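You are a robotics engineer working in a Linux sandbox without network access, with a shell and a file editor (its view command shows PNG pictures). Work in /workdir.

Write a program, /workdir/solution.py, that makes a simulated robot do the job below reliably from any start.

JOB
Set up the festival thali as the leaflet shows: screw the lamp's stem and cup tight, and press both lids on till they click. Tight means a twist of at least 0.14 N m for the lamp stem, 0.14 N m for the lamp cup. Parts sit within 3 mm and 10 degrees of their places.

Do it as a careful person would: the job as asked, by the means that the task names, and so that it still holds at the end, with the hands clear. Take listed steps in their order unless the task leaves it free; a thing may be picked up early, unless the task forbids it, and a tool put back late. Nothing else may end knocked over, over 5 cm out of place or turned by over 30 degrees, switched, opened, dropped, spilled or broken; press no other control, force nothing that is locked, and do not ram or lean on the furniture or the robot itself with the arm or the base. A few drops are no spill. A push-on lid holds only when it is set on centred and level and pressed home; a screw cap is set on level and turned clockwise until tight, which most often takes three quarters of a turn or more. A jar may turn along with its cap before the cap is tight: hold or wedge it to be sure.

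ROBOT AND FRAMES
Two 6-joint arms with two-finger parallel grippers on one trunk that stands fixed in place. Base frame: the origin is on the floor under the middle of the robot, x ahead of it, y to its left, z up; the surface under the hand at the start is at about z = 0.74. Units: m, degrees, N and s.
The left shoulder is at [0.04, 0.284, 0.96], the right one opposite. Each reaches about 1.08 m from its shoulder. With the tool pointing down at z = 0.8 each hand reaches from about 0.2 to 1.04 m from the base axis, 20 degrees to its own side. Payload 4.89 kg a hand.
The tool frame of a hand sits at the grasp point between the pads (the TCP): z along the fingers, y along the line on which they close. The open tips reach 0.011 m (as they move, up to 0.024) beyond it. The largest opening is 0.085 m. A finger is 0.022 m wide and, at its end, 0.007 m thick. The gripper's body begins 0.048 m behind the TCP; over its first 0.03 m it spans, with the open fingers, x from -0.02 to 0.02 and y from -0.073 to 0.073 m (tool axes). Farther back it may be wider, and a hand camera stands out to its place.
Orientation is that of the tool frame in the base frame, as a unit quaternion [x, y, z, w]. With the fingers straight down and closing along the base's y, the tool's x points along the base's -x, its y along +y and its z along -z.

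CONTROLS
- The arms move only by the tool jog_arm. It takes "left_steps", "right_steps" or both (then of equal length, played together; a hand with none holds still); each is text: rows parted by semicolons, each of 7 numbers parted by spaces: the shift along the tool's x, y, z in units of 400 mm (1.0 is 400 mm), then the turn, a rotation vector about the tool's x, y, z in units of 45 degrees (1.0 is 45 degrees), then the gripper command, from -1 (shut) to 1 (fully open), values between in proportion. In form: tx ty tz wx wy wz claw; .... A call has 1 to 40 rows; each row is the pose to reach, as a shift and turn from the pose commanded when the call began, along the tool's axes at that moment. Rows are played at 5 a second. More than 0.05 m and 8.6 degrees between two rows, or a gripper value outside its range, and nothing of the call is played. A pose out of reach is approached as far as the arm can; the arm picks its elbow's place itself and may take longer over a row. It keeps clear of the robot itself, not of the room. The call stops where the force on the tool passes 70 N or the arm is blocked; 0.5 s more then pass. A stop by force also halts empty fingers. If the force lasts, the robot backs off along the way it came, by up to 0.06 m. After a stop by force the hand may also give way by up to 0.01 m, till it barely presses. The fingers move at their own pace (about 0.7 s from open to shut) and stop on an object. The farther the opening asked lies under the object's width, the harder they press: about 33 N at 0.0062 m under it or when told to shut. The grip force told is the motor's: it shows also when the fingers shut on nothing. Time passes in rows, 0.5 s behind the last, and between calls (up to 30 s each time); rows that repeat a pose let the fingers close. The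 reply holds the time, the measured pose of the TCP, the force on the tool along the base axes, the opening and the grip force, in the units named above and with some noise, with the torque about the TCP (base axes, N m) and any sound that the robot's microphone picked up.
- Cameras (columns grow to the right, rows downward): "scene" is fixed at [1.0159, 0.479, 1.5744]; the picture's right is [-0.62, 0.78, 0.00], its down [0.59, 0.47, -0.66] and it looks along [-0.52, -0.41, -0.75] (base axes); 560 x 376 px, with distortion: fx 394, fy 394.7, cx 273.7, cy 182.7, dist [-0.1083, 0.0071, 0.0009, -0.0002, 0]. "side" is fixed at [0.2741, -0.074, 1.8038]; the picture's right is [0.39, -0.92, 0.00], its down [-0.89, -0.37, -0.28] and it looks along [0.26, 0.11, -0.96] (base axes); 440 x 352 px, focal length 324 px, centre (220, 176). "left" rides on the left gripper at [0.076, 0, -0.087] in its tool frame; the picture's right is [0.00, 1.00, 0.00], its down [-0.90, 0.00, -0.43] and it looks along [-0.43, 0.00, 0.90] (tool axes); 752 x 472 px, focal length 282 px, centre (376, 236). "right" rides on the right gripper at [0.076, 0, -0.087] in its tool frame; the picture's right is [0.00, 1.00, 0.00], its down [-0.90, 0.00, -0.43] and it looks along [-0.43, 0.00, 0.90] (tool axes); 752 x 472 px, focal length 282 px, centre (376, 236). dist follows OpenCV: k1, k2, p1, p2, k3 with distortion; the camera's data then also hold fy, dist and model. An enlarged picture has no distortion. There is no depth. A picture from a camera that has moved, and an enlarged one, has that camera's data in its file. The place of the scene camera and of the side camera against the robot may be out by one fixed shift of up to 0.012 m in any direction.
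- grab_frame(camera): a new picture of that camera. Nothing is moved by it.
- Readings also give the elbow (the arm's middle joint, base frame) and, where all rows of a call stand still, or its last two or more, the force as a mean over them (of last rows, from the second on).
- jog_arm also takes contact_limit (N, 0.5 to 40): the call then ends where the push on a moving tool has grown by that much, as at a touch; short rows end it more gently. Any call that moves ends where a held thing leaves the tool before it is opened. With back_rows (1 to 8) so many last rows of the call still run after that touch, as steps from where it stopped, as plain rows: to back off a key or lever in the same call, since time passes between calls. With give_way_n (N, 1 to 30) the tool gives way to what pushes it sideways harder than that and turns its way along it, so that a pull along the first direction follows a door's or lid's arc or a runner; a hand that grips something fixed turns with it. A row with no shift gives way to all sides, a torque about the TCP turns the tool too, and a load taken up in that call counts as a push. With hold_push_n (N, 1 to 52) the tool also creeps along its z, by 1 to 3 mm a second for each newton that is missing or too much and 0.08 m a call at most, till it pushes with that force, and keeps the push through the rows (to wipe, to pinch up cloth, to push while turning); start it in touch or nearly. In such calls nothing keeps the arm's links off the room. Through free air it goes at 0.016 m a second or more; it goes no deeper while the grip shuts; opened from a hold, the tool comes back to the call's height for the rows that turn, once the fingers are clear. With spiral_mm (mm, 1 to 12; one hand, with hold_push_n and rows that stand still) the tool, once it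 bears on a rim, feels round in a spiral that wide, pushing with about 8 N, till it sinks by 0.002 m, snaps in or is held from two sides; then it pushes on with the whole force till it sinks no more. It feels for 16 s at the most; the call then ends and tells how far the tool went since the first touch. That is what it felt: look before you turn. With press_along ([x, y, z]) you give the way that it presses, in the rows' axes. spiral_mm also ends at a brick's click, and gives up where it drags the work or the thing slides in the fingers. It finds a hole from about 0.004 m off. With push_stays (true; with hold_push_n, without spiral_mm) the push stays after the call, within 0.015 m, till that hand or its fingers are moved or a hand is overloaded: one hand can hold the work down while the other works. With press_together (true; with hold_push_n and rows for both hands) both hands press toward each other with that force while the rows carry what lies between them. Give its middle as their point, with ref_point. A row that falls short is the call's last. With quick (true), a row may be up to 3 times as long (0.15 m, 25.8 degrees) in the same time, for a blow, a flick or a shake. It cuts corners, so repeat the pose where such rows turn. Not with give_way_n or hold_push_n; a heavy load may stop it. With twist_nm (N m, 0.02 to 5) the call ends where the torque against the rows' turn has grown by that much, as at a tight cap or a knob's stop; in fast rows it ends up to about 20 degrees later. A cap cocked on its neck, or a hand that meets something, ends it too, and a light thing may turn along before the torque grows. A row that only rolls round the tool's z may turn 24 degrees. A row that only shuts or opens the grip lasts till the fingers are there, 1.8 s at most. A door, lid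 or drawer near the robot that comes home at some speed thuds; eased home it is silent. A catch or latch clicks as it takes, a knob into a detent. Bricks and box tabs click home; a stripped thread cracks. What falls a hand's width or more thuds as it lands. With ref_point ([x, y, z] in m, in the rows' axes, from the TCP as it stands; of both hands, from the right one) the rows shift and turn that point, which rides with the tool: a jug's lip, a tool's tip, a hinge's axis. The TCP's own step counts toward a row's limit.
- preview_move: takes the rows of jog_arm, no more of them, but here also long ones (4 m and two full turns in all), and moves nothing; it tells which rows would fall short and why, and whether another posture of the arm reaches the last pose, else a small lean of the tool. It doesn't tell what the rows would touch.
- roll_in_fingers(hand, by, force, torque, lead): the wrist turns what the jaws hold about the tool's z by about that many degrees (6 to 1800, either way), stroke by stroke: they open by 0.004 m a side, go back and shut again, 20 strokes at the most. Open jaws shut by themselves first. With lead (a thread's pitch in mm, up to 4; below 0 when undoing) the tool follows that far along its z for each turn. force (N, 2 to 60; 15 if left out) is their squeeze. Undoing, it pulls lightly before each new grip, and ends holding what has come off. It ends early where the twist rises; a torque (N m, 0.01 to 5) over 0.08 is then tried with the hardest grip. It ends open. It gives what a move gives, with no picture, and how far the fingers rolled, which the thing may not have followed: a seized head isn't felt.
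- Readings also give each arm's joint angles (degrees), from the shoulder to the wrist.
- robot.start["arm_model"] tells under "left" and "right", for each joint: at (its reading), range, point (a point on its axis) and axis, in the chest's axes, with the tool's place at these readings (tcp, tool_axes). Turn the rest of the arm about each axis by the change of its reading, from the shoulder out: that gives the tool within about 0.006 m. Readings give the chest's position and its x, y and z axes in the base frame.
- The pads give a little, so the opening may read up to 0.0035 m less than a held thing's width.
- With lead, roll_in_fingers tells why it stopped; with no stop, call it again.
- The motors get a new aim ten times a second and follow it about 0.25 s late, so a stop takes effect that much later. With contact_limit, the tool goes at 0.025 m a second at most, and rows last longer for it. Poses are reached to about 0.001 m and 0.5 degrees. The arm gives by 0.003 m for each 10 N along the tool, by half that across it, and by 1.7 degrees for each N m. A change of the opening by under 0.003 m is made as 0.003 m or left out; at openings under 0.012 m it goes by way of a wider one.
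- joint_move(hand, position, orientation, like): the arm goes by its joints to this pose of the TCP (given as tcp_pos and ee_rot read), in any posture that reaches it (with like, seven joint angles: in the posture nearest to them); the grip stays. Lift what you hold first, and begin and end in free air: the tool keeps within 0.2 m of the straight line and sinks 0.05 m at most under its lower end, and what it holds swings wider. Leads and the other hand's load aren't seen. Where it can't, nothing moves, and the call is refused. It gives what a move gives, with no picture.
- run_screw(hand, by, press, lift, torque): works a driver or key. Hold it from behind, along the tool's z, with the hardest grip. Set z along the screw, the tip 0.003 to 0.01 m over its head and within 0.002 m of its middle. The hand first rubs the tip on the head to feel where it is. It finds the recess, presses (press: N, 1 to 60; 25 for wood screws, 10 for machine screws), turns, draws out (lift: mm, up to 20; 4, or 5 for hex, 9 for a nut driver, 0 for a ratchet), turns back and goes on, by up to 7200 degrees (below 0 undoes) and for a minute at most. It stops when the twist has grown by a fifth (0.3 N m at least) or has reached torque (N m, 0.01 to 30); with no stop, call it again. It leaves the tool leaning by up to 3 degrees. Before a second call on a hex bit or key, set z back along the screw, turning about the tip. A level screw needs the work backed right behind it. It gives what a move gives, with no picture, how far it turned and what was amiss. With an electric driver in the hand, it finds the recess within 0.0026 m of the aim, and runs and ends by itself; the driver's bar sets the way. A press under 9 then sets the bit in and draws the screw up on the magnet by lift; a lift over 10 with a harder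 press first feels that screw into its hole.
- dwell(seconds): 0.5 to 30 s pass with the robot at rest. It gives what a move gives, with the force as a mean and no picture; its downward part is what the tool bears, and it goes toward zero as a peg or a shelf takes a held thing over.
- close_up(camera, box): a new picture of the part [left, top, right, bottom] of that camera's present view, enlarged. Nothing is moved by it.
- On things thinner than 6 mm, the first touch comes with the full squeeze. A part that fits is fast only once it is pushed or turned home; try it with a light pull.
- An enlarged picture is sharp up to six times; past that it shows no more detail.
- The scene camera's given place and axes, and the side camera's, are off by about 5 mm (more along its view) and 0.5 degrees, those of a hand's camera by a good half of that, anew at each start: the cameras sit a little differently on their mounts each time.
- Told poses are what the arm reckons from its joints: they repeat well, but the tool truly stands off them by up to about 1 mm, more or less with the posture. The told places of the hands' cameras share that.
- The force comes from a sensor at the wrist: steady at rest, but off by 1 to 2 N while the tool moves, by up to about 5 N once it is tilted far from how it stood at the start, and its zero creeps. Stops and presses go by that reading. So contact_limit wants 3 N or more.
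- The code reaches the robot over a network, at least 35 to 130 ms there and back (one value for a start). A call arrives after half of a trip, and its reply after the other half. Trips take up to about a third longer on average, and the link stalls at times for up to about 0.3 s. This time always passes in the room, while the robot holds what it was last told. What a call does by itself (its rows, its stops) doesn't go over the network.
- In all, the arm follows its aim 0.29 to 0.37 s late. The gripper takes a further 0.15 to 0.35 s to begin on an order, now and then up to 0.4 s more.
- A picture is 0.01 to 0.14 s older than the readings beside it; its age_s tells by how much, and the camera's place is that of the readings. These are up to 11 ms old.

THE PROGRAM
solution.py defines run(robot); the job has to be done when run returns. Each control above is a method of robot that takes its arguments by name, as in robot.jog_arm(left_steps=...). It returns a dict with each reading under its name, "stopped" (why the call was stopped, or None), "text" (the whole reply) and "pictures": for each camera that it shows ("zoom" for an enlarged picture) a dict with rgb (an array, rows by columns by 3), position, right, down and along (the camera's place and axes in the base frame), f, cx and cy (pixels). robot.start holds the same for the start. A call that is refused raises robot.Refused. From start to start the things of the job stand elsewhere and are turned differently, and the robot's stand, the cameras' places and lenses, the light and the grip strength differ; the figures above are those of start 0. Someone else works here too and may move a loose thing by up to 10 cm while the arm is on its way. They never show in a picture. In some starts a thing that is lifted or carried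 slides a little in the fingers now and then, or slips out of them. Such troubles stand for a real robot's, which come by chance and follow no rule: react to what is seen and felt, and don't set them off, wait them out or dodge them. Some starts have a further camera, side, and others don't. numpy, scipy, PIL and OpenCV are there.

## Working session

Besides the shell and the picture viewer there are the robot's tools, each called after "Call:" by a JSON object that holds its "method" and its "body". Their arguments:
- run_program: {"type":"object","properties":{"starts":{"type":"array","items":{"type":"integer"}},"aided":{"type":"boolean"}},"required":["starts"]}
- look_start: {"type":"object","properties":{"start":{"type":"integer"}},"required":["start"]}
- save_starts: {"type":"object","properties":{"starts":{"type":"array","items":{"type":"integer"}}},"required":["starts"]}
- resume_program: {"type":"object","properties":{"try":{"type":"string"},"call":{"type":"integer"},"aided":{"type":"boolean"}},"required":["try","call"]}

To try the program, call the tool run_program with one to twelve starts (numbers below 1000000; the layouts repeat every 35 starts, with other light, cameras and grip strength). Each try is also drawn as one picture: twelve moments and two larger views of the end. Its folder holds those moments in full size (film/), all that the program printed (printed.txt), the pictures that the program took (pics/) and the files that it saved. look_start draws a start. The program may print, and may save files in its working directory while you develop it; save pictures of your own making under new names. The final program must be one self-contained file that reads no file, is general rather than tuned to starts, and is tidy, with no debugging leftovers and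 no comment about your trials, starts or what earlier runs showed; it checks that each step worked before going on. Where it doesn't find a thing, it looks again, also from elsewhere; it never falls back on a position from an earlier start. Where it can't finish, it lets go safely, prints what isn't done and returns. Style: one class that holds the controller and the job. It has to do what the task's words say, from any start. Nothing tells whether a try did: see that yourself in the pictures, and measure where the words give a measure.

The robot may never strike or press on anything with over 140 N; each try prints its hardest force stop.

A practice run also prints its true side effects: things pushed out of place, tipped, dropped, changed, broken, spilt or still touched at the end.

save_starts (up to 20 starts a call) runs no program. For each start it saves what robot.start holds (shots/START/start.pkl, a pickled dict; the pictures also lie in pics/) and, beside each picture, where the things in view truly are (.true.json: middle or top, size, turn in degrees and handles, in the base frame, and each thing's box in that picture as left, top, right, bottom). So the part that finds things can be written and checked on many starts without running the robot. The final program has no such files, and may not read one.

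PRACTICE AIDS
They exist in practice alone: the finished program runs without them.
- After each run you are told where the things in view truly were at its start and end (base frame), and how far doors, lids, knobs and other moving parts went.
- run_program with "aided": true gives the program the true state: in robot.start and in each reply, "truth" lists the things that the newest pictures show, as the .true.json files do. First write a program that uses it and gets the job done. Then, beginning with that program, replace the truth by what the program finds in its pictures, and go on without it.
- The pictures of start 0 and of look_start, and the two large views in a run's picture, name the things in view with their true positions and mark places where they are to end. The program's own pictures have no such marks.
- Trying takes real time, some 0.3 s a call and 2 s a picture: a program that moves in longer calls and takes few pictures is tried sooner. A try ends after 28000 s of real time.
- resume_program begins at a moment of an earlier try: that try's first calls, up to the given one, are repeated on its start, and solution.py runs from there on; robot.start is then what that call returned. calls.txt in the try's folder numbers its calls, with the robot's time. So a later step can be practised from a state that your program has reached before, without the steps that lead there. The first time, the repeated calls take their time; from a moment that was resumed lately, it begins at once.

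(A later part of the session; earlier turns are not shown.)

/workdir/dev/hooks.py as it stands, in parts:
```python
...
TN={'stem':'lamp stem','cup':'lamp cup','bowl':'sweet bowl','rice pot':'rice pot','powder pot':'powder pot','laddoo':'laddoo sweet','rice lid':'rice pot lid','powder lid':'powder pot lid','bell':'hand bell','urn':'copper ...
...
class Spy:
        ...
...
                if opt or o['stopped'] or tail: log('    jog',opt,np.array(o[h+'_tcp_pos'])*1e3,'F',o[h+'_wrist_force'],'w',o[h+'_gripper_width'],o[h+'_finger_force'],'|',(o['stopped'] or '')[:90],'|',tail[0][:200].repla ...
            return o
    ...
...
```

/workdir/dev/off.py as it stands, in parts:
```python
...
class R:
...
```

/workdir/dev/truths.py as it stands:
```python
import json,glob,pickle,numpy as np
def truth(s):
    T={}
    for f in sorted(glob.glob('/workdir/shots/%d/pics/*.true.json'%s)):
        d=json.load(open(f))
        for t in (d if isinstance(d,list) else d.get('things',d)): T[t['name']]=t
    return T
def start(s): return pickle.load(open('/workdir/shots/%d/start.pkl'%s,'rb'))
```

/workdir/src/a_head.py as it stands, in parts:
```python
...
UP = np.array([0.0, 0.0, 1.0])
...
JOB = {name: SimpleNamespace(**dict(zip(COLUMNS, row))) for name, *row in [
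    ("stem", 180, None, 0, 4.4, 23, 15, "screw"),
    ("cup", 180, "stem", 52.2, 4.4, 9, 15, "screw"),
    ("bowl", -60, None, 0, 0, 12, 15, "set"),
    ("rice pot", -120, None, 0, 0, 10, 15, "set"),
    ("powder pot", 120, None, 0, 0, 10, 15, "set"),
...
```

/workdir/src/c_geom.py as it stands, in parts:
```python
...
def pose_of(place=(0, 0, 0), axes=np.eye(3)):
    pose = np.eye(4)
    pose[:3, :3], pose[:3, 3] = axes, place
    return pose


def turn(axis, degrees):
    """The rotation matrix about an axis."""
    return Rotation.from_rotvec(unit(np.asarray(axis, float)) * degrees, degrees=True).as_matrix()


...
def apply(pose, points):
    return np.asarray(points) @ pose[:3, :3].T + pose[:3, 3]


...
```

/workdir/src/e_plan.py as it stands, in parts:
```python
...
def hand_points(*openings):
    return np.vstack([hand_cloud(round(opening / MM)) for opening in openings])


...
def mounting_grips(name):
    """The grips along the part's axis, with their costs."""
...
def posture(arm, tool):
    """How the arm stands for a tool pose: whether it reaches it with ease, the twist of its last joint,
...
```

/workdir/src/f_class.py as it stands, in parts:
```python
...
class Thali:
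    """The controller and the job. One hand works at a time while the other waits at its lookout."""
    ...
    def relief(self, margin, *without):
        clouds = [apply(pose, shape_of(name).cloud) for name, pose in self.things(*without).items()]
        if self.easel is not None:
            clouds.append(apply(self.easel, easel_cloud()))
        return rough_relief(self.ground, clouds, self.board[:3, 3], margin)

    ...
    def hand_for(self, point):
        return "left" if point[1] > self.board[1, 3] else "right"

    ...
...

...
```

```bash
    # ----------------------------------------------------------------------------------- looking

    def look(self, point=None, radius=None):
        """A view from the working hand: the whole picture, or a close-up of a ball round a point."""
        arm = self.arm
        if point is None:
            picture = self.robot.grab_frame(camera=self.hand)["pictures"][self.hand]
        else:
            whole = SimpleNamespace(camera=self.tool() @ arm.mount @ arm.fault, f=arm.f, centre=arm.size / 2)
            pixels = np.clip(project(whole, point + radius * BALL), 0, arm.size)
            box = [int(value) for value in (*pixels.min(axis=0), *pixels.max(axis=0))]
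            picture = self.robot.close_up(camera=self.hand, box=box)["pictures"]["zoom"]
        rgb = np.float32(picture["rgb"])
        return SimpleNamespace(rgb=rgb, f=picture["f"], centre=np.array([picture["cx"], picture["cy"]]) - 0.5,
                               inside=np.pad(np.ones_like(rgb[6:, 6:, 0]), 3), paints=None,
                               camera=camera_of(picture) @ arm.fault, board_colour=arm.board_colour,
                               tool=self.tool(), opening=self.read("gripper_width"))

    def two_views(self, point, radius, distance=0.2):
        """Close-ups of a point from two sides."""
        relief, hand, options = self.relief(0.015), hand_points(FULL_OPENING), []
        for yaw, elevation, far in product(range(-150, 151, 25), (65, 52, 40), (0, 0.05, 0.1)):
            tool = view_pose(self.arm.mount, point, yaw, elevation, distance + far)
            if overlap(self.arm, relief, tool, hand) < 0:
                cost = (posture(self.arm, tool).twist / 120) ** 2 + (65 - elevation) / 30 + 10 * far
                options.append((cost + self.chance(), tool, unit(point - (tool @ self.arm.mount)[:3, 3])))
        pairs = [(a[0] + b[0] + max(0, 34 - angle_between(a[2], b[2])) / 5, a[1], b[1])
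                 for a, b in combinations(sorted(options, key=lambda option: option[0])[:30], 2)]
        if not pairs:
            raise RuntimeError("there is no clear place to look from")
        views, start = [], self.tool()
        for tool in sorted(min(pairs, key=lambda pair: pair[0])[1:], key=lambda pose: length(pose - start)):
            self.arm.opening = FULL_OPENING
            self.travel(tool)
            views.append(self.look(point, radius))
        return views[::-1]

    def find_plate(self):
        for place in OVERVIEWS:
            self.glide(at_least(self.tool(), place[2]))
            self.glide(pose_of(place, DOWN))
            whole = self.look()
            outline = red_patch(whole)
            if outline is None:
                continue
            height = TABLE_HEIGHT + BOARD_SIZE[2] + PLATE_FLOOR
            rim = np.float32([ray_to_level(whole, pixel, height)[:2] for pixel in outline])
            middle = np.append(cv2.minEnclosingCircle(rim)[0], height)
            view = self.look(middle, 0.16)
            plate, support = fit_plate([view], pose_of(middle), np.arange(-30, 30, 1.5), 0.02, ANY_WAY)
            if support > 0.4:
                plate = stud_toward_gap(view, plate) if self.plate is None else min(
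                    (plate @ pose_of(axes=turn(UP, angle)) for angle in range(0, 360, 60)),
                    key=lambda pose: angle_between(pose[:3, 0], self.plate[:3, 0]))
                self.plate = pose_of(plate[:3, 3], turn(UP, bearing(plate[:3, 0])))
                return
        raise RuntimeError("the plate is not found")

    def sight_plate(self, views):
        """Brings the plate's pose up to date."""
        blockers = self.blockers(self.plate[:3, 3], within=0.2)
        if self.load:
            blockers.append((shape_of(self.load.name), self.tool() @ self.load.pose))
        for turns, reach in (([0], 0.004), (range(-12, 13), 0.03)):
            plate, support = fit_plate(views, self.plate, turns, reach, blockers=blockers)
            if support > 0.6:
                self.plate = plate
                return
        self.plate_lost = True
        raise RuntimeError("the plate is not where it was")

    def calibrate(self):
        """Finds how the working hand's camera truly sits, from views of the plate."""
        self.arm.fault = np.eye(4)
        if self.plate is None or self.doubt:
            self.find_plate()
            self.board = pose_of(self.plate[:3, 3] - PLATE_FLOOR * UP)
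        views, plates = [], []
        for yaw, elevation, distance in CALIBRATION:
            self.travel(view_pose(self.arm.mount, self.plate[:3, 3], yaw, elevation, distance, above=12))
            view = self.look(self.plate[:3, 3], 0.14)
            plate, support = fit_plate([view], self.plate, (-1.5, 0, 1.5), 0.016, ANY_WAY)
            if support > 0.55:
                views.append(view)
                plates.append(plate)
        if len(views) < 4:
            raise RuntimeError("the plate is not seen clearly")
        self.arm.fault, self.plate, disagreement = solve_mount(views, plates)
        if disagreement > 0.003:
            raise RuntimeError("the views of the plate disagree")

    def find_furniture(self, views):
        """Finds board and easel, and the board's colour for each camera, in the views from the lookouts."""
        for view in views:
            view.rgb = cv2.GaussianBlur(view.rgb, (0, 0), 0.6)
            with_edges(view, 0.0018)
        guess = pose_of(self.plate[:3, 3] - PLATE_FLOOR * UP)
        self.board = fit_outline(views, board_outline(), guess, 0.05, range(-5, 6))[0]
        self.easel = fit_outline(views, easel_outline(), shifted(guess, (0.32, 0, -BOARD_SIZE[2])), 0.11,
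                                 range(-24, 25, 2))[0]
        for (hand, side), view in zip(SIDES.items(), views):
            spots = np.array(list(product(np.linspace(-0.14, 0.14, 15), side * np.linspace(0.15, 0.38, 12), [0])))
            colours = sample(view.rgb, project(view, apply(self.board, spots)))
            self.arms[hand].board_colour = np.median(colours, axis=0)

    def survey(self, hand, shift=(0, 0)):
        """Looks over a hand's side: forgets the parts that are gone and names what stands out."""
        self.use(hand)
        self.arm.opening = FULL_OPENING
        self.travel(self.lookout(*shift))
        view = self.look()
        for name, pose in list(self.loose.items()):
            paint, area = paint_support([view], shape_of(name), pose, self.blockers(pose[:3, 3], name))
            if self.hand_for(pose[:3, 3]) == hand and area > 1e-4 and paint < 0.1:
                del self.loose[name]
        covers = [apply(self.plate, PLATE_RADIUS * heading(np.arange(0, 360, 5)) + 0.006 * UP),
                  apply(self.easel, easel_cloud()[::7])]
        covers += [apply(pose, shape_of(name).cloud) for name, pose in self.things().items()]
        spots = np.array([ray_to_level(view, pixel, self.board[2, 3] + 0.012)
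                          for pixel in stand_outs(view, covers)]).reshape(-1, 3)
        ahead, outward = ((spots - self.board[:3, 3])[:, :2] * (1, SIDES[hand])).T
        near = (ahead > -0.3) & (ahead < 0.44) & (outward > -0.03) & (outward < 0.66)
        self.identify(spots[near & in_sight(view, spots)][:16] if len(spots) else [], 0.014)

    def identify(self, spots, reach):
        """Tries the missing parts at these spots and keeps the best sightings."""
        missing, sightings = [name for name in JOB if name not in self.things()], []
        for spot in spots if missing else ():
            view = self.look(spot, 0.05 + reach)
            for name in missing:
                if paint_share(view, shape_of(name), spot) > 0.12:
                    sighting = recognise([view], shape_of(name), spot, self.ground, reach, self.blockers(spot))
                    sightings += [(name, sighting)] * bool(sighting.sure)
        for name, sighting in sorted(sightings, key=lambda pair: -pair[1].evidence):
            middle = apply(sighting.pose, shape_of(name).middle)
            if name not in self.loose and all(length(apply(pose, shape_of(other).middle) - middle) > 0.026
                                              for other, pose in self.things().items()):
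                self.loose[name] = sighting.pose

    def search_plate(self, name):
        """Looks for a part that may have fallen on the plate."""
        middle = self.plate[:3, 3] + 0.015 * UP
        view = self.two_views(middle, 0.15, 0.3)[0]
        spots = [middle + (x, y, 0) for x, y in product(np.linspace(-0.12, 0.12, 9), repeat=2) if np.hypot(x, y) < 0.135]
        spots.sort(key=lambda spot: -paint_share(view, shape_of(name), spot))
        for first in range(0, 24, 4):
            self.identify(spots[first:first + 4], 0.018)

    def locate(self, name):
        """Finds a part and makes the hand on its side the working one."""
        first = self.hand_for(self.loose[name][:3, 3]) if name in self.loose else self.hand
        for number, (shift, hand) in enumerate(product(LOOKOUTS, sorted(SIDES, key=lambda hand: hand != first))):
            self.survey(hand, shift)
            if name not in self.loose and number in (1, 5):
                self.search_plate(name)
            if name in self.loose:
                return self.use(self.hand_for(self.loose[name][:3, 3]))
        raise RuntimeError("it is not found")

    def inspect(self, name):
        """Measures a loose part closely."""
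        shape = shape_of(name)
        middle = apply(self.loose[name], shape.middle)
        views = self.two_views(middle, 0.062)
        seen = recognise(views, shape, middle, self.ground, 0.016, self.blockers(middle, name))
        if not seen.sure:
            seen = follow(views, shape, [self.loose[name]], 0.004, self.blockers(middle, name))
        if not seen.sure:
            del self.loose[name]
            raise RuntimeError("it is not where it was")
        self.loose[name] = seen.pose

    def sight_load(self, view):
        """Measures how the part sits in the fingers. One camera judges range poorly, so the first
        measure, whose range is known, corrects the later ones."""
        load, shape = self.load, shape_of(self.load.name)
        pose = view.tool @ load.pose
        guesses = [turned(pose, turn(view.tool[:3, 1], angle), view.tool[:3, 3] + 0.012 * view.tool[:3, 2])
                   for angle in (0, -7, 7, -14, 14, -22, 22, -30, 30)]
        seen = follow([view], shape, guesses, 0.008)
        if not seen.sure:
            raise RuntimeError("it is not seen clearly in the fingers")
        middle = apply(seen.pose, shape.middle)
        sight = unit(middle - view.camera[:3, 3])
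        if load.bias is None:
            load.bias = np.clip((apply(pose, shape.middle) - middle) @ sight, -0.002, 0.002)
        load.pose = inverse(view.tool) @ shifted(seen.pose, load.bias * sight)

    def look_at_load(self):
        self.sight_load(self.look(apply(self.tool() @ self.load.pose, shape_of(self.load.name).middle), 0.05))

    # ---------------------------------------------------------------------------------- handling

    def plan_grip(self, name, grips):
        """The best of these grips that is clear: the grip, its tool pose and the opening to come in with."""
        shape, pose = shape_of(name), self.loose[name]
        if not shape.leaves:
            pose = pose_of(pose[:3, 3], turn(UP, bearing(pose[:3, 2])) @ turn((0, 1, 0), tilt_of(pose)))
        options, turns = [], pose @ spins(shape)
        for grip in grips:
            tools = turns @ grip.tool
            leans, slopes = np.degrees(np.arccos(np.clip(-tools[:, 2, 2], -1, 1))), abs(tools[:, 2, 1])
            costs = grip.cost + (leans / 50) ** 2 + 2 * slopes + (tools[:, 0, 0] + 1) / 5 + self.chance(len(tools))
            options += [(costs[k], grip, tools[k]) for k in np.flatnonzero(leans < MOST_LEAN)]
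        tight, wide = self.relief(0.003, name, *carriers(name, self.seated)), self.relief(0.003, name)
        roomy, best = self.relief(0.01, name), (np.inf, None)
        for cost, grip, tool in sorted(options, key=lambda option: option[0])[:4000]:
            if cost > best[0]:
                break
            for spare, penalty in ((0.018, 0), (0.009, 0.6)):
                opening = min(grip.width + spare, FULL_OPENING)
                hand = hand_points(grip.width, opening)
                way = [shifted(tool, -back * tool[:3, 2]) for back in (0, 0.02, 0.045, 0.07)]
                if all(overlap(self.arm, tight, step, hand) < 0 for step in way):
                    cramped = overlap(self.arm, roomy, shifted(tool, 0.005 * UP), hand) > 0
                    best = min(best, (cost + penalty + 0.8 * cramped, (grip, tool, opening)), key=lambda pair: pair[0])
                    break
        return best[1]

    def pick(self, name, grips):
        """Closes the fingers on a loose part. Tells whether any of the grips was clear."""
        plan = self.plan_grip(name, grips)
        if plan is None:
            return False
        grip, tool, opening = plan
        shape, pose, relief = shape_of(name), self.loose[name], self.relief(0.008)
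        for back in np.arange(0.02, 0.1, 0.01):
            before = shifted(tool, -back * tool[:3, 2])
            if overlap(self.arm, relief, before, hand_points(opening)) < 0:
                break
        self.arm.opening = opening
        self.travel(before)
        self.glide(before, exact=True)
        middle = apply(pose, shape.middle)
        seen = follow([self.look(middle, 0.055)], shape, [pose], 0.003, self.blockers(middle, name))
        if not seen.sure or length(apply(seen.pose, shape.middle) - middle) > 0.004:
            raise RuntimeError("it has moved")
        if self.move(way_between(self.arm, self.tool(), tool, SLOW), contact_limit=5):
            raise RuntimeError("the fingers met something")
        self.glide(tool, exact=True)
        self.close(name, grip.width)
        self.load = SimpleNamespace(name=name, pose=inverse(self.tool()) @ self.loose.pop(name), bias=None, grip=grip,
                                    width=self.read("gripper_width"), force=self.read("finger_force"))
        self.look_at_load()
        return True

    def close(self, name, width):
        """Closes the jaws on a part, softly where it calls for that, and checks that it is there."""
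        squeeze = JOB[name].squeeze * MM
        for _ in range(4):
            if squeeze < 0.005:
                self.grip(width - squeeze + 0.006)
            self.grip(width - squeeze)
            if squeeze > 0.005 or self.read("finger_force") > 2:
                break
            squeeze += 0.0006
        if abs(self.read("gripper_width") - width) > 0.004 or self.read("finger_force") < 1.5:
            raise RuntimeError("the jaws do not feel it")

    def let_go(self):
        """Opens the jaws and draws the hand back."""
        load, self.load = self.load, None
        if self.read("finger_force") > 1:
            spare = 0.003 if load and JOB[load.name].fixing == "ease" else 0.009
            self.grip(max(self.arm.opening + 0.004, self.read("gripper_width") + spare))
        if load:
            self.loose[load.name] = self.tool() @ load.pose
        tool = self.tool()
        self.glide(shifted(tool, -0.015 * tool[:3, 2]), SLOW)
        self.glide(shifted(tool, -0.05 * tool[:3, 2]), CARRY)

    def carried_points(self):
        points = hand_points(self.read("gripper_width"), self.arm.opening if not self.load else self.load.width)
        if self.load:
            points = np.vstack([points, apply(self.load.pose, shape_of(self.load.name).cloud)])
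        return points

    def plan_release(self, targets, *without):
        """Of these poses for the held part, each with a cost, the best that leaves the hand room."""
        tight, roomy = self.relief(0.003, *without), self.relief(0.01, *without)
        hand, to_tool = hand_points(self.load.width, self.load.width + 0.009), inverse(self.load.pose)
        best = (np.inf, None)
        for cost, target in sorted(targets, key=lambda pair: pair[0]):
            if cost > best[0]:
                break
            tool = target @ to_tool
            way = [shifted(tool, -back * tool[:3, 2]) for back in (0, 0.025, 0.05)] + [shifted(tool, 0.05 * UP)]
            if all(overlap(self.arm, tight, step, hand) < 0 for step in way):
                cost += (posture(self.arm, tool).twist / 150) ** 2 + self.chance()
                cost += overlap(self.arm, roomy, shifted(tool, 0.005 * UP), hand) > 0
                best = min(best, (cost, target), key=lambda pair: pair[0])
        if best[1] is None:
            raise RuntimeError("there is no room for the hand")
        return best[1]

    def attitude_to_rest(self):
        """The held part's attitude for setting down, turned as the hand needs it."""
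        grip, held = self.load.grip, self.load.pose[:3, :3]
        planned = inverse(grip.tool)[:3, :3]
        twin = swing(planned[:, 2], held[:, 2]) @ planned
        return (np.eye(3) if grip.rest is None else grip.rest) @ twin.T @ held

    def set_aside(self):
        """Sets the held part down on a free, flat spot."""
        shape, start = shape_of(self.load.name), self.tool()
        attitude = self.attitude_to_rest()
        others = [apply(pose, shape_of(name).cloud)[:, :2] for name, pose in self.things().items()]
        others = np.vstack(others + [apply(self.plate, PLATE_RADIUS * heading(np.arange(0, 360, 3)))[:, :2]])
        grid = product(np.linspace(-0.12, 0.12, 13), SIDES[self.hand] * np.linspace(0.06, 0.36, 16), [0])
        spots = apply(self.board, np.array(list(grid)))
        rooms = cdist(spots[:, :2], others).min(axis=1) - shape.radius
        targets = []
        for spot, room in zip(spots, rooms):
            if room > 0.012 and length((spot - self.plate[:3, 3])[:2]) > PLATE_RADIUS:
                cost = 30 * max(0, 0.05 - room) + 2 * length((spot - start[:3, 3])[:2])
                pose = pose_of(spot - attitude @ shape.middle, attitude)
                pose = shifted(pose, -gap(shape, pose, self.ground) * UP)
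                targets += [(cost, turned(pose, turn(UP, yaw), spot)) for yaw in range(0, 360, 30)]
        target = self.plan_release(targets)
        self.travel(shifted(target, 0.015 * UP) @ inverse(self.load.pose))
        try:
            self.look_at_load()
        except RuntimeError as trouble:
            print(f"setting down by feel: {trouble}")
        pose = self.tool() @ self.load.pose
        lean = swing(pose[:3, 2], target[:3, 2])
        if angle_between(pose[:3, 2], target[:3, 2]) < 20:
            self.glide(turned(self.tool(), lean, pose[:3, 3]), SLOW)
        self.put_down_here()

    def put_down_here(self):
        """Lowers the held part till it touches, and lets go."""
        height = gap(shape_of(self.load.name), self.tool() @ self.load.pose, self.ground)
        start = self.tool()
        if height < 0.012 or not self.feel(shifted(start, (0.008 - height) * UP), SLOW):
            self.feel(shifted(start, -(height + 0.003) * UP), CREEP)
        self.let_go()

    def seat(self):
        """Carries the held part to its place and lowers it till it sits."""
        load, job, shape = self.load, JOB[self.load.name], shape_of(self.load.name)
        stack = carriers(load.name, self.seated)
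        mouth = max([RING_HEIGHT, *((self.seated[name][2, 3] + shape_of(name).height) for name in stack)])
        hover = max(mouth - job.foot * MM, 0.009) + 0.01
        homes = self.home(load.name) @ spins(shape)
        if job.on and shape_of(job.on).leaves:
            across = bearing(inverse(load.pose)[:3, 1])
            leaf = bearing(self.seated[job.on][:3, 0])
            homes = [self.home(load.name, leaf + yaw - across) for yaw in range(0, 360, 36)]
        target = self.plan_release([(0, shifted(home, job.short * MM * UP)) for home in homes], *stack)
        yaw = bearing((inverse(self.plate) @ target)[:3, 0])

        def goal(above):
            home = self.home(load.name, yaw)
            if job.on:
                home[:2, 3] = (self.plate @ self.seated[job.on])[:2, 3]
            return shifted(home, (job.short * MM + above) * UP) @ inverse(load.pose)

        self.travel(goal(hover))
        for _ in range(3):
            self.look_at_load()
            self.sight_plate([self.look()])
            self.check_grip()
            self.glide(goal(hover - 0.004), SLOW, exact=True)
            if self.lower(goal(0)):
                return
            self.glide(goal(hover), SLOW)
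        raise RuntimeError("it does not go in")

    def check_grip(self):
        """A part that has slid far in the fingers has to be taken anew."""
        tips = apply(inverse(self.load.pose), (0, 0, tip_reach(self.load.width)))
        deeper = JOB[self.load.name].tips * MM - tips[2]
        if deeper > 0.002 or angle_between(self.load.pose[:3, 2], -UP) > 8 or length(tips[:2]) > 0.007:
            raise RuntimeError("it has slid in the fingers")

    def lower(self, goal):
        """Lowers the held part by feel. Tells whether it came down as far as the goal."""
        if JOB[self.load.name].fixing == "ease":
            self.feel(goal, CREEP, limit=3)
        else:
            self.feel(shifted(goal, -0.003 * UP), CREEP)
            if self.tool()[2, 3] - goal[2, 3] > 0.002:
                self.jog([np.zeros(6)] * 3, hold_push_n=8, spiral_mm=3)
        return self.tool()[2, 3] - goal[2, 3] < 0.002

    def press(self):
        """Presses the held lid on, harder and harder, till it clicks."""
        for force in (12, 20, 28, 36, 44, 52):
            if "snap" in self.sounds or "click" in self.sounds:
                break
            self.jog([np.zeros(6)] * 8, hold_push_n=force)
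        if "snap" in self.sounds or "click" in self.sounds:
            self.fixed.add(self.load.name)
        self.jog([np.zeros(6)] * 8, hold_push_n=2)

    def screw(self):
        """Turns the held part clockwise, stroke by stroke, till it is tight."""
        load, self.load = self.load, None
        foot = self.loose[load.name] = self.tool() @ load.pose
        place = foot[:3, 3] + (JOB[load.name].tips * MM + tip_reach(load.grip.width)) * UP
        for _ in range(8):
            self.grip(load.width + 0.014)
            start = pose_of(place, DOWN)
            start = start @ pose_of(axes=turn(UP, -MOST_TWIST - posture(self.arm, start).twist))
            self.roll(-MOST_TWIST - self.twist(), 23)
            self.glide(start, exact=True)
            zero = self.torque()
            self.close(load.name, load.grip.width)
            tight = self.stroke(zero)
            place[2] -= THREAD_PITCH * (self.twist() + MOST_TWIST) / 360
            if tight:
                self.fixed.add(load.name)
                return
        raise RuntimeError("it does not come tight")

    def stroke(self, zero):
        """One stroke of the wrist, and where the twist rises, small steps. Tells whether the part is tight."""
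        while self.twist() < MOST_TWIST - 20:
            if not self.roll(MOST_TWIST - self.twist(), 12, THREAD_PITCH, twist_nm=0.1):
                break
            for step in range(14):
                torque = self.torque() - zero
                if torque > TIGHT:
                    return True
                if torque < 0.04 or self.twist() > MOST_TWIST:
                    break
                bearing_down = {"hold_push_n": 20} if step > 7 else {}
                self.roll(np.clip(80 * (TIGHT + 0.03 - torque), 2, 8), 8, **bearing_down)
            else:
                raise RuntimeError("it turns on without coming tight")
        return False

    # ------------------------------------------------------------------------------------ moving

    @property
    def arm(self):
        return self.arms[self.hand]

    def read(self, name):
        return self.readings[f"{self.hand}_{name}"]

    def tool(self):
        return tool_of(self.readings, self.hand)

    def twist(self):
        return posture(self.arm, self.tool()).twist

    def torque(self):
        """The mean torque against a clockwise turn."""
        torques = []
        for _ in range(3):
            self.readings = self.robot.dwell(seconds=0.5)
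            torques.append(self.read("ft_torque")[2])
        return float(np.mean(torques))

    def jog(self, rows, **options):
        """Plays rows of shifts and turns along the tool's axes. Tells why they were stopped, if they were."""
        claw = 2 * np.clip(self.arm.opening / FULL_OPENING, 0, 1) - 1
        steps = "; ".join(" ".join(f"{value:.5f}" for value in (*row[:3] / 0.4, *row[3:] / 45, claw)) for row in rows)
        self.readings = self.robot.jog_arm(**{f"{self.hand}_steps": steps}, **options)
        self.sounds += self.readings["text"].partition("heard")[2]
        load = self.load
        if load and (self.read("gripper_width") < load.width - 0.005 or self.read("finger_force") < 0.3 * load.force):
            self.load = None
            raise RuntimeError("it slipped out of the fingers")
        return self.readings["stopped"]

    def grip(self, opening):
        self.arm.opening = opening
        self.jog([np.zeros(6)] * 3)

    def roll(self, degrees, pace, pitch=0.0, **options):
        """Turns the tool about its own axis, following a thread of this pitch."""
        angles = np.linspace(0, degrees, int(abs(degrees) / pace) + 2)[1:]
        rows = [np.array([0, 0, pitch * angle / 360, 0, 0, angle]) for angle in [*angles, degrees]]
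        return self.jog(rows, **options)

    def move(self, poses, **options):
        """Takes the tool through poses, one row each."""
        for first in range(0, len(poses), 22):
            steps = inverse(self.tool()) @ np.array(poses[first:first + 22])
            rows = np.hstack([steps[:, :3, 3], Rotation.from_matrix(steps[:, :3, :3]).as_rotvec(degrees=True)])
            stopped = self.jog([*rows, rows[-1]], **options)
            if stopped:
                return stopped
        return None

    def feel(self, goal, pace, limit=4):
        """Goes straight toward the goal till it touches something. Tells whether it did."""
        return bool(self.move(way_between(self.arm, self.tool(), goal, pace), contact_limit=limit))

    def follow_way(self, poses):
        stopped = self.move(poses)
        miss = inverse(poses[-1]) @ self.tool()
        if stopped or length(miss[:3, 3]) > 0.008 or tilt_of(miss) > 4:
            raise RuntimeError(stopped or "the arm fell short")

    def glide(self, goal, pace=FAST, exact=False):
        """Goes straight to the goal."""
        if not exact or length((goal - self.tool())[:3, 3]) > 0.0003 or length(goal - self.tool()) > 0.005:
            self.follow_way(way_between(self.arm, self.tool(), goal, pace))
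        for _ in range(2 * exact):
            if length((goal - self.tool())[:3, 3]) > 0.0003:
                self.follow_way([goal])

    def travel(self, goal):
        """Goes to the goal over everything in the way, and no higher than that takes."""
        start, points = self.tool(), self.carried_points()
        relief, pace = (self.relief(0.014), CARRY) if self.load else (self.relief(0.018), FAST)
        vias = [None]
        if length((goal - start)[:2, 3]) > 0.1:
            grid = product((-0.12, -0.04, 0.04, 0.12), np.linspace(-0.36, 0.36, 9), [0])
            vias += [np.append(spot[:2], (start[2, 3] + goal[2, 3]) / 2) for spot in apply(self.board, list(grid))]
        best = (np.inf, None, None)
        for via in vias:
            poses = [start, *way_between(self.arm, start, goal, 0.015, via)]
            toll = 0.2 * np.linalg.norm(np.diff([pose[:3, 3] for pose in poses], axis=0), axis=1).sum()
            level = min(start[2, 3], goal[2, 3])
            for pose in poses:
                if level + toll < best[0]:
                    level = max(level, pose[2, 3] + overlap(self.arm, relief, pose, points))
            best = min(best, (level + toll + 0.005 * (via is not None), level, via), key=lambda option: option[0])
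        _, level, via = best
        if level is None or level > 1.3:
            raise RuntimeError("there is no clear way")
        corners = [start, at_least(start, level), at_least(goal, level), goal]
        via = None if via is None else np.append(via[:2], (corners[1][2, 3] + corners[2][2, 3]) / 2)
        legs = [way_between(self.arm, a, b, pace, through)
                for a, b, through in zip(corners, corners[1:], (None, via, None)) if length(a - b) > 1e-4]
        if legs:
            self.follow_way([pose for leg in legs for pose in (*leg, leg[-1])][:-1])


def carriers(name, seated):
    """The seated parts under a part's place."""
    below = JOB[name].on
    return [below, *carriers(below, seated)] if below in seated else []


def run(robot):
    Thali(robot).run()
E
sed -i 's/^from itertools import product/from itertools import combinations, product/' src/a_head.py
cat > dev/hooks.py <<'E'


# ===================== DEV HOOKS =====================
import time as _time, pickle as _pickle, traceback as _tb, builtins as _bi
np.set_printoptions(precision=1,suppress=True,linewidth=200)
TN={'stem':'lamp stem','cup':'lamp cup','bowl':'sweet bowl','rice pot':'rice pot','powder pot':'powder pot','laddoo':'laddoo sweet','rice lid':'rice pot lid','powder lid':'powder pot lid','bell':'hand bell','urn':'copper urn','tea light':'tea light','crown':'leaf crown','coconut':'model coconut'}
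D=SimpleNamespace(truth={},n=0,views=0,T=None,f=None,t0=0)
def log(*a):
    if D.f is None: D.f=open('log.txt','w')
    _bi.print('%4d %4.0f %4.0f'%(D.n,D.T.readings['clock'] if D.T else 0,_time.process_time()-D.t0),*a,file=D.f,flush=True)
def print(*a): log('PRINT',*a); _bi.print('[%d]'%D.n,*a)
class Spy:
    def __init__(s,r): s.r=r; s.start=r.start; s.Refused=r.Refused
    def __getattr__(s,k):
        f=getattr(s.r,k)
        def g(**kw):
            D.n+=1; o=f(**kw)
            for t in o.get('truth') or []: D.truth[t['name']]=t
            if k=='jog_arm':
                h=D.T.hand; opt={a:b for a,b in kw.items() if 'steps' not in a}; tail=o['text'].split('chest axes')[1].split('\n',1)[1:]
                if opt or o['stopped'] or tail: log('    jog',opt,np.array(o[h+'_tcp_pos'])*1e3,'F',o[h+'_wrist_force'],'w',o[h+'_gripper_width'],o[h+'_finger_force'],'|',(o['stopped'] or '')[:90],'|',tail[0][:200].replace('\n',' / ') if tail else '')
            return o
        return g
def _err(n,pose):
    t=D.truth.get(TN[n]); m=apply(pose,shape_of(n).middle)
    return '%s tilt %.0f'%(m*1e3,tilt_of(pose))+(' err %s true tilt %d'%((m-t['centre'])*1e3,t['tilt']) if t else '')
def _wrapf(name,show):
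    f=globals()[name]
    def g(*a,**k):
        r=f(*a,**k); show(r,a,k); return r
    globals()[name]=g
def _nm(sh): return [n for n in JOB if shape_of(n) is sh][0]
def _sight(tag):
    def show(r,a,k):
        n=_nm(a[1]); log('   ',tag,n,'v%d'%D.views,'e%.2f p%.2f ev%.2f'%(r.edges,r.paint,r.evidence),'sure' if r.sure else 'UNSURE',len(r.free),_err(n,r.pose))
    return show
_wrapf('recognise',_sight('rec')); _wrapf('follow',_sight('fol'))
_wrapf('fit_plate',lambda r,a,k:log('    plate',r[0][:3,3]*1e3,'yaw %.2f tilt %.2f s%.2f'%(bearing(r[0][:3,0]),tilt_of(r[0]),r[1])))
_wrapf('solve_mount',lambda r,a,k:log('    mount',r[0][:3,3]*1e3,Rotation.from_matrix(r[0][:3,:3]).as_rotvec(degrees=True).round(2).tolist(),r[1][:3,3]*1e3,'%.5f'%r[2],D.truth.get('thali plate',{}).get('centre')))
_wrapf('fit_outline',lambda r,a,k:log('    outline',r[0][:3,3]*1e3,'%.1f s%.2f'%(bearing(r[0][:3,0]),r[1]),[(D.truth[n]['centre'],D.truth[n]['yaw']) for n in('green project board','thali leaflet') if n in D.truth]))
def _wrapm(name,after=None,quiet=False):
    f=getattr(Thali,name)
    def g(s,*a,**k):
        if not quiet: log(name,s.hand,*[x for x in a if isinstance(x,(str,tuple))])
        r=f(s,*a,**k)
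        if after: after(s,r,a)
        return r
    g.__name__=name; setattr(Thali,name,g)
for _n in 'install survey inspect confirm audit set_aside put_down_here seat press screw let_go_safely search_plate find_plate calibrate'.split(): _wrapm(_n)
def _look(s,v,a):
    D.views+=1
    d=dict(vars(v)); d['rgb']=cv2.imencode('.jpg',np.uint8(v.rgb)[...,::-1],[1,97,cv2.IMWRITE_JPEG_SAMPLING_FACTOR,cv2.IMWRITE_JPEG_SAMPLING_FACTOR_444])[1]; d['inside']=None
    d.update(truth=dict(D.truth),call=D.n,hand=s.hand,plate=s.plate,board=s.board,easel=s.easel,loose=dict(s.loose),seated=dict(s.seated),load=s.load and (s.load.name,s.load.pose))
    with open('views.pkl','ab') as f: _pickle.dump(d,f)
_wrapm('look',_look,True)
_wrapm('plan_grip',lambda s,r,a:log('  grip',None if r is None else 'lean %.0f slope %.2f w %.1f open %.0f twist %.0f phi %.0f rest %s'%(angle_between(r[1][:3,2],-UP),r[1][2,1],r[0].width*1e3,r[2]*1e3,posture(s.arm,r[1]).twist,angle_between(r[0].tool[:3,2],-UP),None if r[0].rest is None else round(angle_between(r[0].rest[:,2],UP)))),True)
_wrapm('close',lambda s,r,a:log('  closed',s.read('gripper_width'),s.read('finger_force'),'for %.1f'%(a[1]*1e3)),True)
_wrapm('sight_load',lambda s,r,a:log('  held',s.load.pose[:3,3]*1e3,'lean %.1f bias %.1f'%(angle_between(s.load.pose[:3,2],-UP),s.load.bias*1e3)),True)
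_wrapm('lower',lambda s,r,a:log('  lowered',(s.tool()-a[0])[:3,3]*1e3,r),True)
_wrapm('torque',lambda s,r,a:log('  torque %.3f twist %.0f'%(r,s.twist())),True)
_wrapm('confirm',lambda s,r,a:log('  SEATED',a[0],(inverse(s.home(a[0]))@s.plate@s.seated[a[0]])[:3,3]*1e3,'tilt %.1f'%tilt_of(s.seated[a[0]])),True)
def _dump(s,r=None,a=None):
    with open('states.pkl','ab') as f: _pickle.dump((D.n,{k:v for k,v in vars(s).items() if k not in('robot','readings','troubles')}),f)
for _n in 'confirm prepare take_upright inspect locate'.split(): _wrapm(_n,_dump,True)
def run(robot):
    D.t0=_time.process_time(); D.T=Thali(Spy(robot))
    try: main(D.T)
    except Exception: log(_tb.format_exc()); raise
    log('END')
def main(T): T.run()
E
cat > dev/build.py <<'E'
import sys,glob
s=''.join(open(f).read() for f in sorted(glob.glob('/workdir/src/[a-z]_*.py')))
if sys.argv[1]!='final':
    s+=open('/workdir/dev/hooks.py').read()
    for f in sys.argv[2:]: s+='\n'+open(f).read()
compile(s,'solution.py','exec'); open('/workdir/solution.py','w').write(s); print(len(s.splitlines()),'lines')
E
cat > dev/off.py <<'E'
"""offline planner test on the true layouts"""
from vis import *
from truths import *
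import time
class R:
    Refused=ValueError
def true_pose(n,t,ground):
    sh=shape_of(n); best=None
    for az in range(0,360,15):
        A=turn(UP,az)@turn((0,1,0),t['tilt'])@turn(UP,t['yaw']-az); p=pose_of(np.array(t['centre'])-A@sh.middle,A); g=abs(gap(sh,p,ground))
        if best is None or g<best[0]-1e-4: best=g,p
    return best[1]
for s in map(int,sys.argv[1:]) if sys.argv[1:] else range(35):
    T=truth(s); r=R(); r.start=start(s); X=Thali(r)
    X.plate=pose_of([*T['thali plate']['centre'][:2],.754]); X.board=pose_of([*T['green project board']['centre'][:2],.749]); L=T['thali leaflet']; X.easel=pose_of([*L['centre'][:2],.74],turn(UP,L['yaw']+90))
    X.loose={n:true_pose(n,T[TN[n]],X.ground) for n in JOB}; out=''; t0=time.time()
    for n in JOB:
        X.hand=X.hand_for(X.loose[n][:3,3]); p=X.plan_grip(n,mounting_grips(n))
        if p is None:
            p=X.plan_grip(n,shifting_grips(n))
            out+=' | %s(%d) '%(n,T[TN[n]]['tilt'])+('NONE' if p is None else 'lean%.0f phi%.0f rest%.0f w%.0f'%(angle_between(p[1][:3,2],-UP),angle_between(p[0].tool[:3,2],-UP),angle_between(p[0].rest[:,2],UP),p[0].width*1e3))
        elif p[0].cost>0 or p[2]-p[0].width<.015: out+=' | %s(%d) tight'%(n,T[TN[n]]['tilt'])
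        del X.loose[n]
    print(s,out,'%.0fs'%(time.time()-t0))
E
cd dev && python3 build.py dev && python3 off.py
```

```text
1818 lines
0  | stem(99) lean49 phi50 rest0 w28 3s
1  | stem(99) lean49 phi50 rest0 w28 | cup(0) lean10 phi10 rest0 w48 2s
2  | stem(99) lean49 phi50 rest0 w28 | rice pot(18) lean30 phi40 rest0 w40 | tea light(0) lean10 phi10 rest0 w38 5s
3  | stem(99) lean39 phi60 rest10 w28 | coconut(82) lean35 phi50 rest0 w35 3sTraceback (most recent call last):
  File "/workdir/dev/off.py", line 15, in <module>
    X.plate=pose_of([*T['thali plate']['centre'][:2],.754]); X.board=pose_of([*T['green project board']['centre'][:2],.749]); L=T['thali leaflet']; X.easel=pose_of([*L['centre'][:2],.74],turn(UP,L['yaw']+90))
                                                                                                                                ~^^^^^^^^^^^^^^^^^
KeyError: 'thali leaflet'
```

```bash
cd /workdir/dev && sed -i "s/L=T\['thali leaflet'\];/L=T.get('thali leaflet',dict(centre=X.plate[:3,3]+[.31,0,0],yaw=-90));/" off.py && python3 off.py; python3 -c "
from truths import *
for s,ns in((1,['lamp cup']),(2,['rice pot','tea light','leaf crown'])):
    T=truth(s); print(T['thali plate']['centre'],T['thali leaflet']['centre'],T['thali leaflet']['yaw'],[(T[n]['centre'],T[n]['tilt']) for n in ns])
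"
```

```text
0  | stem(99) lean49 phi50 rest0 w28 3s
1  | stem(99) lean49 phi50 rest0 w28 | cup(0) lean10 phi10 rest0 w48 2s
2  | stem(99) lean49 phi50 rest0 w28 | rice pot(18) lean30 phi40 rest0 w40 | tea light(0) lean10 phi10 rest0 w38 5s
3  | stem(99) lean39 phi60 rest10 w28 | coconut(82) lean35 phi50 rest0 w35 3s
4  | stem(99) lean39 phi60 rest0 w28 | bowl(20) lean10 phi10 rest0 w55 | rice lid(24) lean14 phi10 rest0 w40 3s
5  | stem(98) lean50 phi50 rest0 w28 | rice lid(26) lean16 phi10 rest0 w40 2s
6  | stem(100) lean50 phi50 rest0 w28 1s
7  | stem(112) lean44 phi70 rest10 w28 2s
8  | stem(111) lean51 phi60 rest0 w28 1s
9  | stem(97) lean37 phi60 rest10 w28 | laddoo(151) lean11 phi140 rest118 w36 3s
10  | stem(99) lean39 phi60 rest10 w28 1s
11  | stem(99) lean49 phi50 rest0 w28 1s
12  | stem(99) lean49 phi50 rest0 w28 1s
13  | stem(99) lean29 phi70 rest10 w28 | coconut(82) NONE 3s
14  | stem(111) lean41 phi70 rest10 w38 2s
15  | stem(99) lean29 phi70 rest10 w38 2s
16  | stem(99) lean49 phi50 rest0 w28 1s
17  | stem(99) lean49 phi50 rest0 w28 1s
18  | stem(99) lean49 phi50 rest0 w28 | bowl(19) lean9 phi10 rest0 w55 1s
19  | stem(99) lean39 phi60 rest10 w28 | rice pot(0) NONE 4s
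20  | stem(99) lean29 phi70 rest10 w28 1s
21  | stem(99) lean39 phi60 rest10 w28 1s
22  | stem(99) lean49 phi50 rest0 w28 1s
23  | stem(99) lean39 phi60 rest10 w28 1s
24  | stem(97) lean37 phi60 rest0 w28 | powder pot(17) lean7 phi10 rest0 w40 3s
25  | stem(99) lean59 phi40 rest0 w28 1s
26  | stem(88) lean28 phi60 rest0 w28 1s
27  | stem(99) lean49 phi50 rest0 w28 1s
28  | stem(99) lean39 phi60 rest10 w28 | cup(27) lean7 phi20 rest0 w48 | bowl(28) lean2 phi30 rest0 w55 | crown(48) lean28 phi20 rest0 w53 3s
29  | stem(99) lean49 phi50 rest0 w28 | rice pot(24) lean4 phi20 rest0 w40 | powder pot(17) lean7 phi10 rest0 w40 2s
30  | stem(99) lean39 phi60 rest10 w28 1s
31  | stem(99) lean49 phi50 rest0 w28 1s
32  | stem(99) lean39 phi60 rest10 w28 1s
33  | stem(99) lean49 phi50 rest0 w28 | bowl(19) lean9 phi10 rest0 w55 2s
34  | stem(99) lean39 phi60 rest10 w28 | powder pot(19) lean9 phi10 rest0 w40 | powder lid(20) lean0 phi20 rest0 w40 | bell(101) lean51 phi50 rest0 w27 4s
[0.535, -0.03, 0.757] [0.852, -0.097, 0.873] -86.0 [([0.39, 0.395, 0.75], 0)]
[0.535, 0.02, 0.757] [0.868, 0.052, 0.873] -91.0 [([0.35, 0.414, 0.761], 18), ([0.377, -0.43, 0.748], 0), ([0.343, 0.344, 0.762], 49)]
```

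```bash
cd /workdir/dev && cat > dbg.py <<'E'
exec(open('off.py').read().split('for s in map')[0])
def setup(s):
    T=truth(s); r=R(); r.start=start(s); X=Thali(r)
    X.plate=pose_of([*T['thali plate']['centre'][:2],.754]); X.board=pose_of([*T['green project board']['centre'][:2],.749]); L=T.get('thali leaflet',dict(centre=X.plate[:3,3]+[.31,0,0],yaw=-90)); X.easel=pose_of([*L['centre'][:2],.74],turn(UP,L['yaw']+90))
    X.loose={n:true_pose(n,T[TN[n]],X.ground) for n in JOB}; return X,T
np.set_printoptions(precision=3,suppress=True)
for s,n in((1,'cup'),(2,'tea light'),(19,'rice pot'),(4,'bowl')):
    X,T=setup(s); X.hand=X.hand_for(X.loose[n][:3,3]); print(s,n,'thali leaflet' in T,X.easel[:3,3],X.board[:3,3],X.loose[n][:3,3])
    rel=X.relief(.003,n); g=mounting_grips(n)[0]
    for a in range(0,360,45):
        t=X.loose[n]@pose_of(axes=turn(UP,a))@g.tool; st=posture(X.arm,t); p=apply(t,hand_points(g.width,g.width+.009)); o=rel(p)-p[:,2]; l=rel(st.links)-st.links[:,2]
        print('  ',a,st.easy,round(st.twist),round(o.max(),4),p[o.argmax()],round(l.max(),3),st.links[l.argmax()])
E
python3 dbg.py
```

```text
1 cup True [ 0.852 -0.097  0.74 ] [ 0.525 -0.03   0.749] [0.39  0.395 0.74 ]
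   0 False 134 -0.0007 [0.415 0.372 0.751] -0.109 [0.212 0.474 0.851]
   45 False 89 -0.008 [0.365 0.374 0.75 ] -0.109 [0.212 0.474 0.851]
   90 False 44 0.001 [0.387 0.362 0.75 ] -0.109 [0.212 0.474 0.851]
   135 False -1 0.001 [0.411 0.37  0.75 ] -0.109 [0.212 0.474 0.851]
   180 False -46 -0.0007 [0.418 0.371 0.751] -0.109 [0.212 0.474 0.851]
   225 False -91 -0.008 [0.415 0.416 0.75 ] -0.109 [0.212 0.474 0.851]
   270 False -136 0.001 [0.367 0.371 0.75 ] -0.109 [0.212 0.474 0.851]
   315 False 179 0.001 [0.388 0.369 0.75 ] -0.109 [0.212 0.474 0.851]
2 tea light True [0.868 0.052 0.74 ] [0.525 0.02  0.749] [ 0.377 -0.43   0.74 ]
   0 False 87 -0.0062 [ 0.349 -0.429  0.748] -0.109 [ 0.19  -0.486  0.85 ]
   45 False 42 -0.0062 [ 0.357 -0.45   0.748] -0.109 [ 0.19  -0.486  0.85 ]
   90 False -3 -0.0062 [ 0.376 -0.458  0.748] -0.109 [ 0.19  -0.486  0.85 ]
   135 False -48 -0.0062 [ 0.397 -0.45   0.748] -0.109 [ 0.19  -0.486  0.85 ]
   180 False -93 -0.0062 [ 0.405 -0.431  0.748] -0.109 [ 0.19  -0.486  0.85 ]
   225 False -138 -0.0062 [ 0.397 -0.41   0.748] -0.109 [ 0.19  -0.486  0.85 ]
   270 False 177 -0.0062 [ 0.378 -0.402  0.748] -0.109 [ 0.19  -0.486  0.85 ]
   315 False 132 -0.0062 [ 0.357 -0.41   0.748] -0.109 [ 0.19  -0.486  0.85 ]
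19 rice pot False [0.945 0.02  0.74 ] [0.625 0.02  0.749] [0.875 0.231 0.74 ]
   0 True 133 0.1862 [0.926 0.202 0.795] 0.094 [0.937 0.231 0.915]
   45 True 88 0.2126 [0.935 0.218 0.796] 0.094 [0.937 0.231 0.915]
   90 True 43 0.1592 [0.902 0.241 0.75 ] 0.094 [0.937 0.231 0.915]
   135 True -2 0.1473 [0.932 0.205 0.851] 0.094 [0.937 0.231 0.915]
   180 True -47 0.1862 [0.926 0.202 0.795] 0.094 [0.937 0.231 0.915]
   225 True -92 0.2126 [0.935 0.229 0.796] 0.094 [0.937 0.231 0.915]
   270 True -137 0.1694 [0.945 0.156 0.851] 0.094 [0.937 0.231 0.915]
   315 False 178 0.1694 [0.946 0.241 0.851] 0.094 [0.937 0.231 0.915]
4 bowl False [ 0.945 -0.03   0.74 ] [ 0.625 -0.03   0.749] [0.458 0.353 0.746]
   0 True -138 -0.007 [0.428 0.329 0.748] -0.059 [0.241 0.457 0.801]
   45 False 177 -0.0097 [0.436 0.384 0.751] -0.059 [0.241 0.457 0.801]
   90 True 132 -0.0042 [0.421 0.361 0.746] -0.059 [0.241 0.457 0.801]
   135 True 87 -0.0039 [0.42  0.355 0.745] -0.059 [0.241 0.457 0.801]
   180 True 42 -0.007 [0.428 0.329 0.748] -0.059 [0.241 0.457 0.801]
   225 True -3 -0.0097 [0.436 0.384 0.751] -0.059 [0.241 0.457 0.801]
   270 True -48 -0.0042 [0.421 0.361 0.746] -0.059 [0.241 0.457 0.801]
   315 True -93 -0.0039 [0.42  0.355 0.745] -0.059 [0.241 0.457 0.801]
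```

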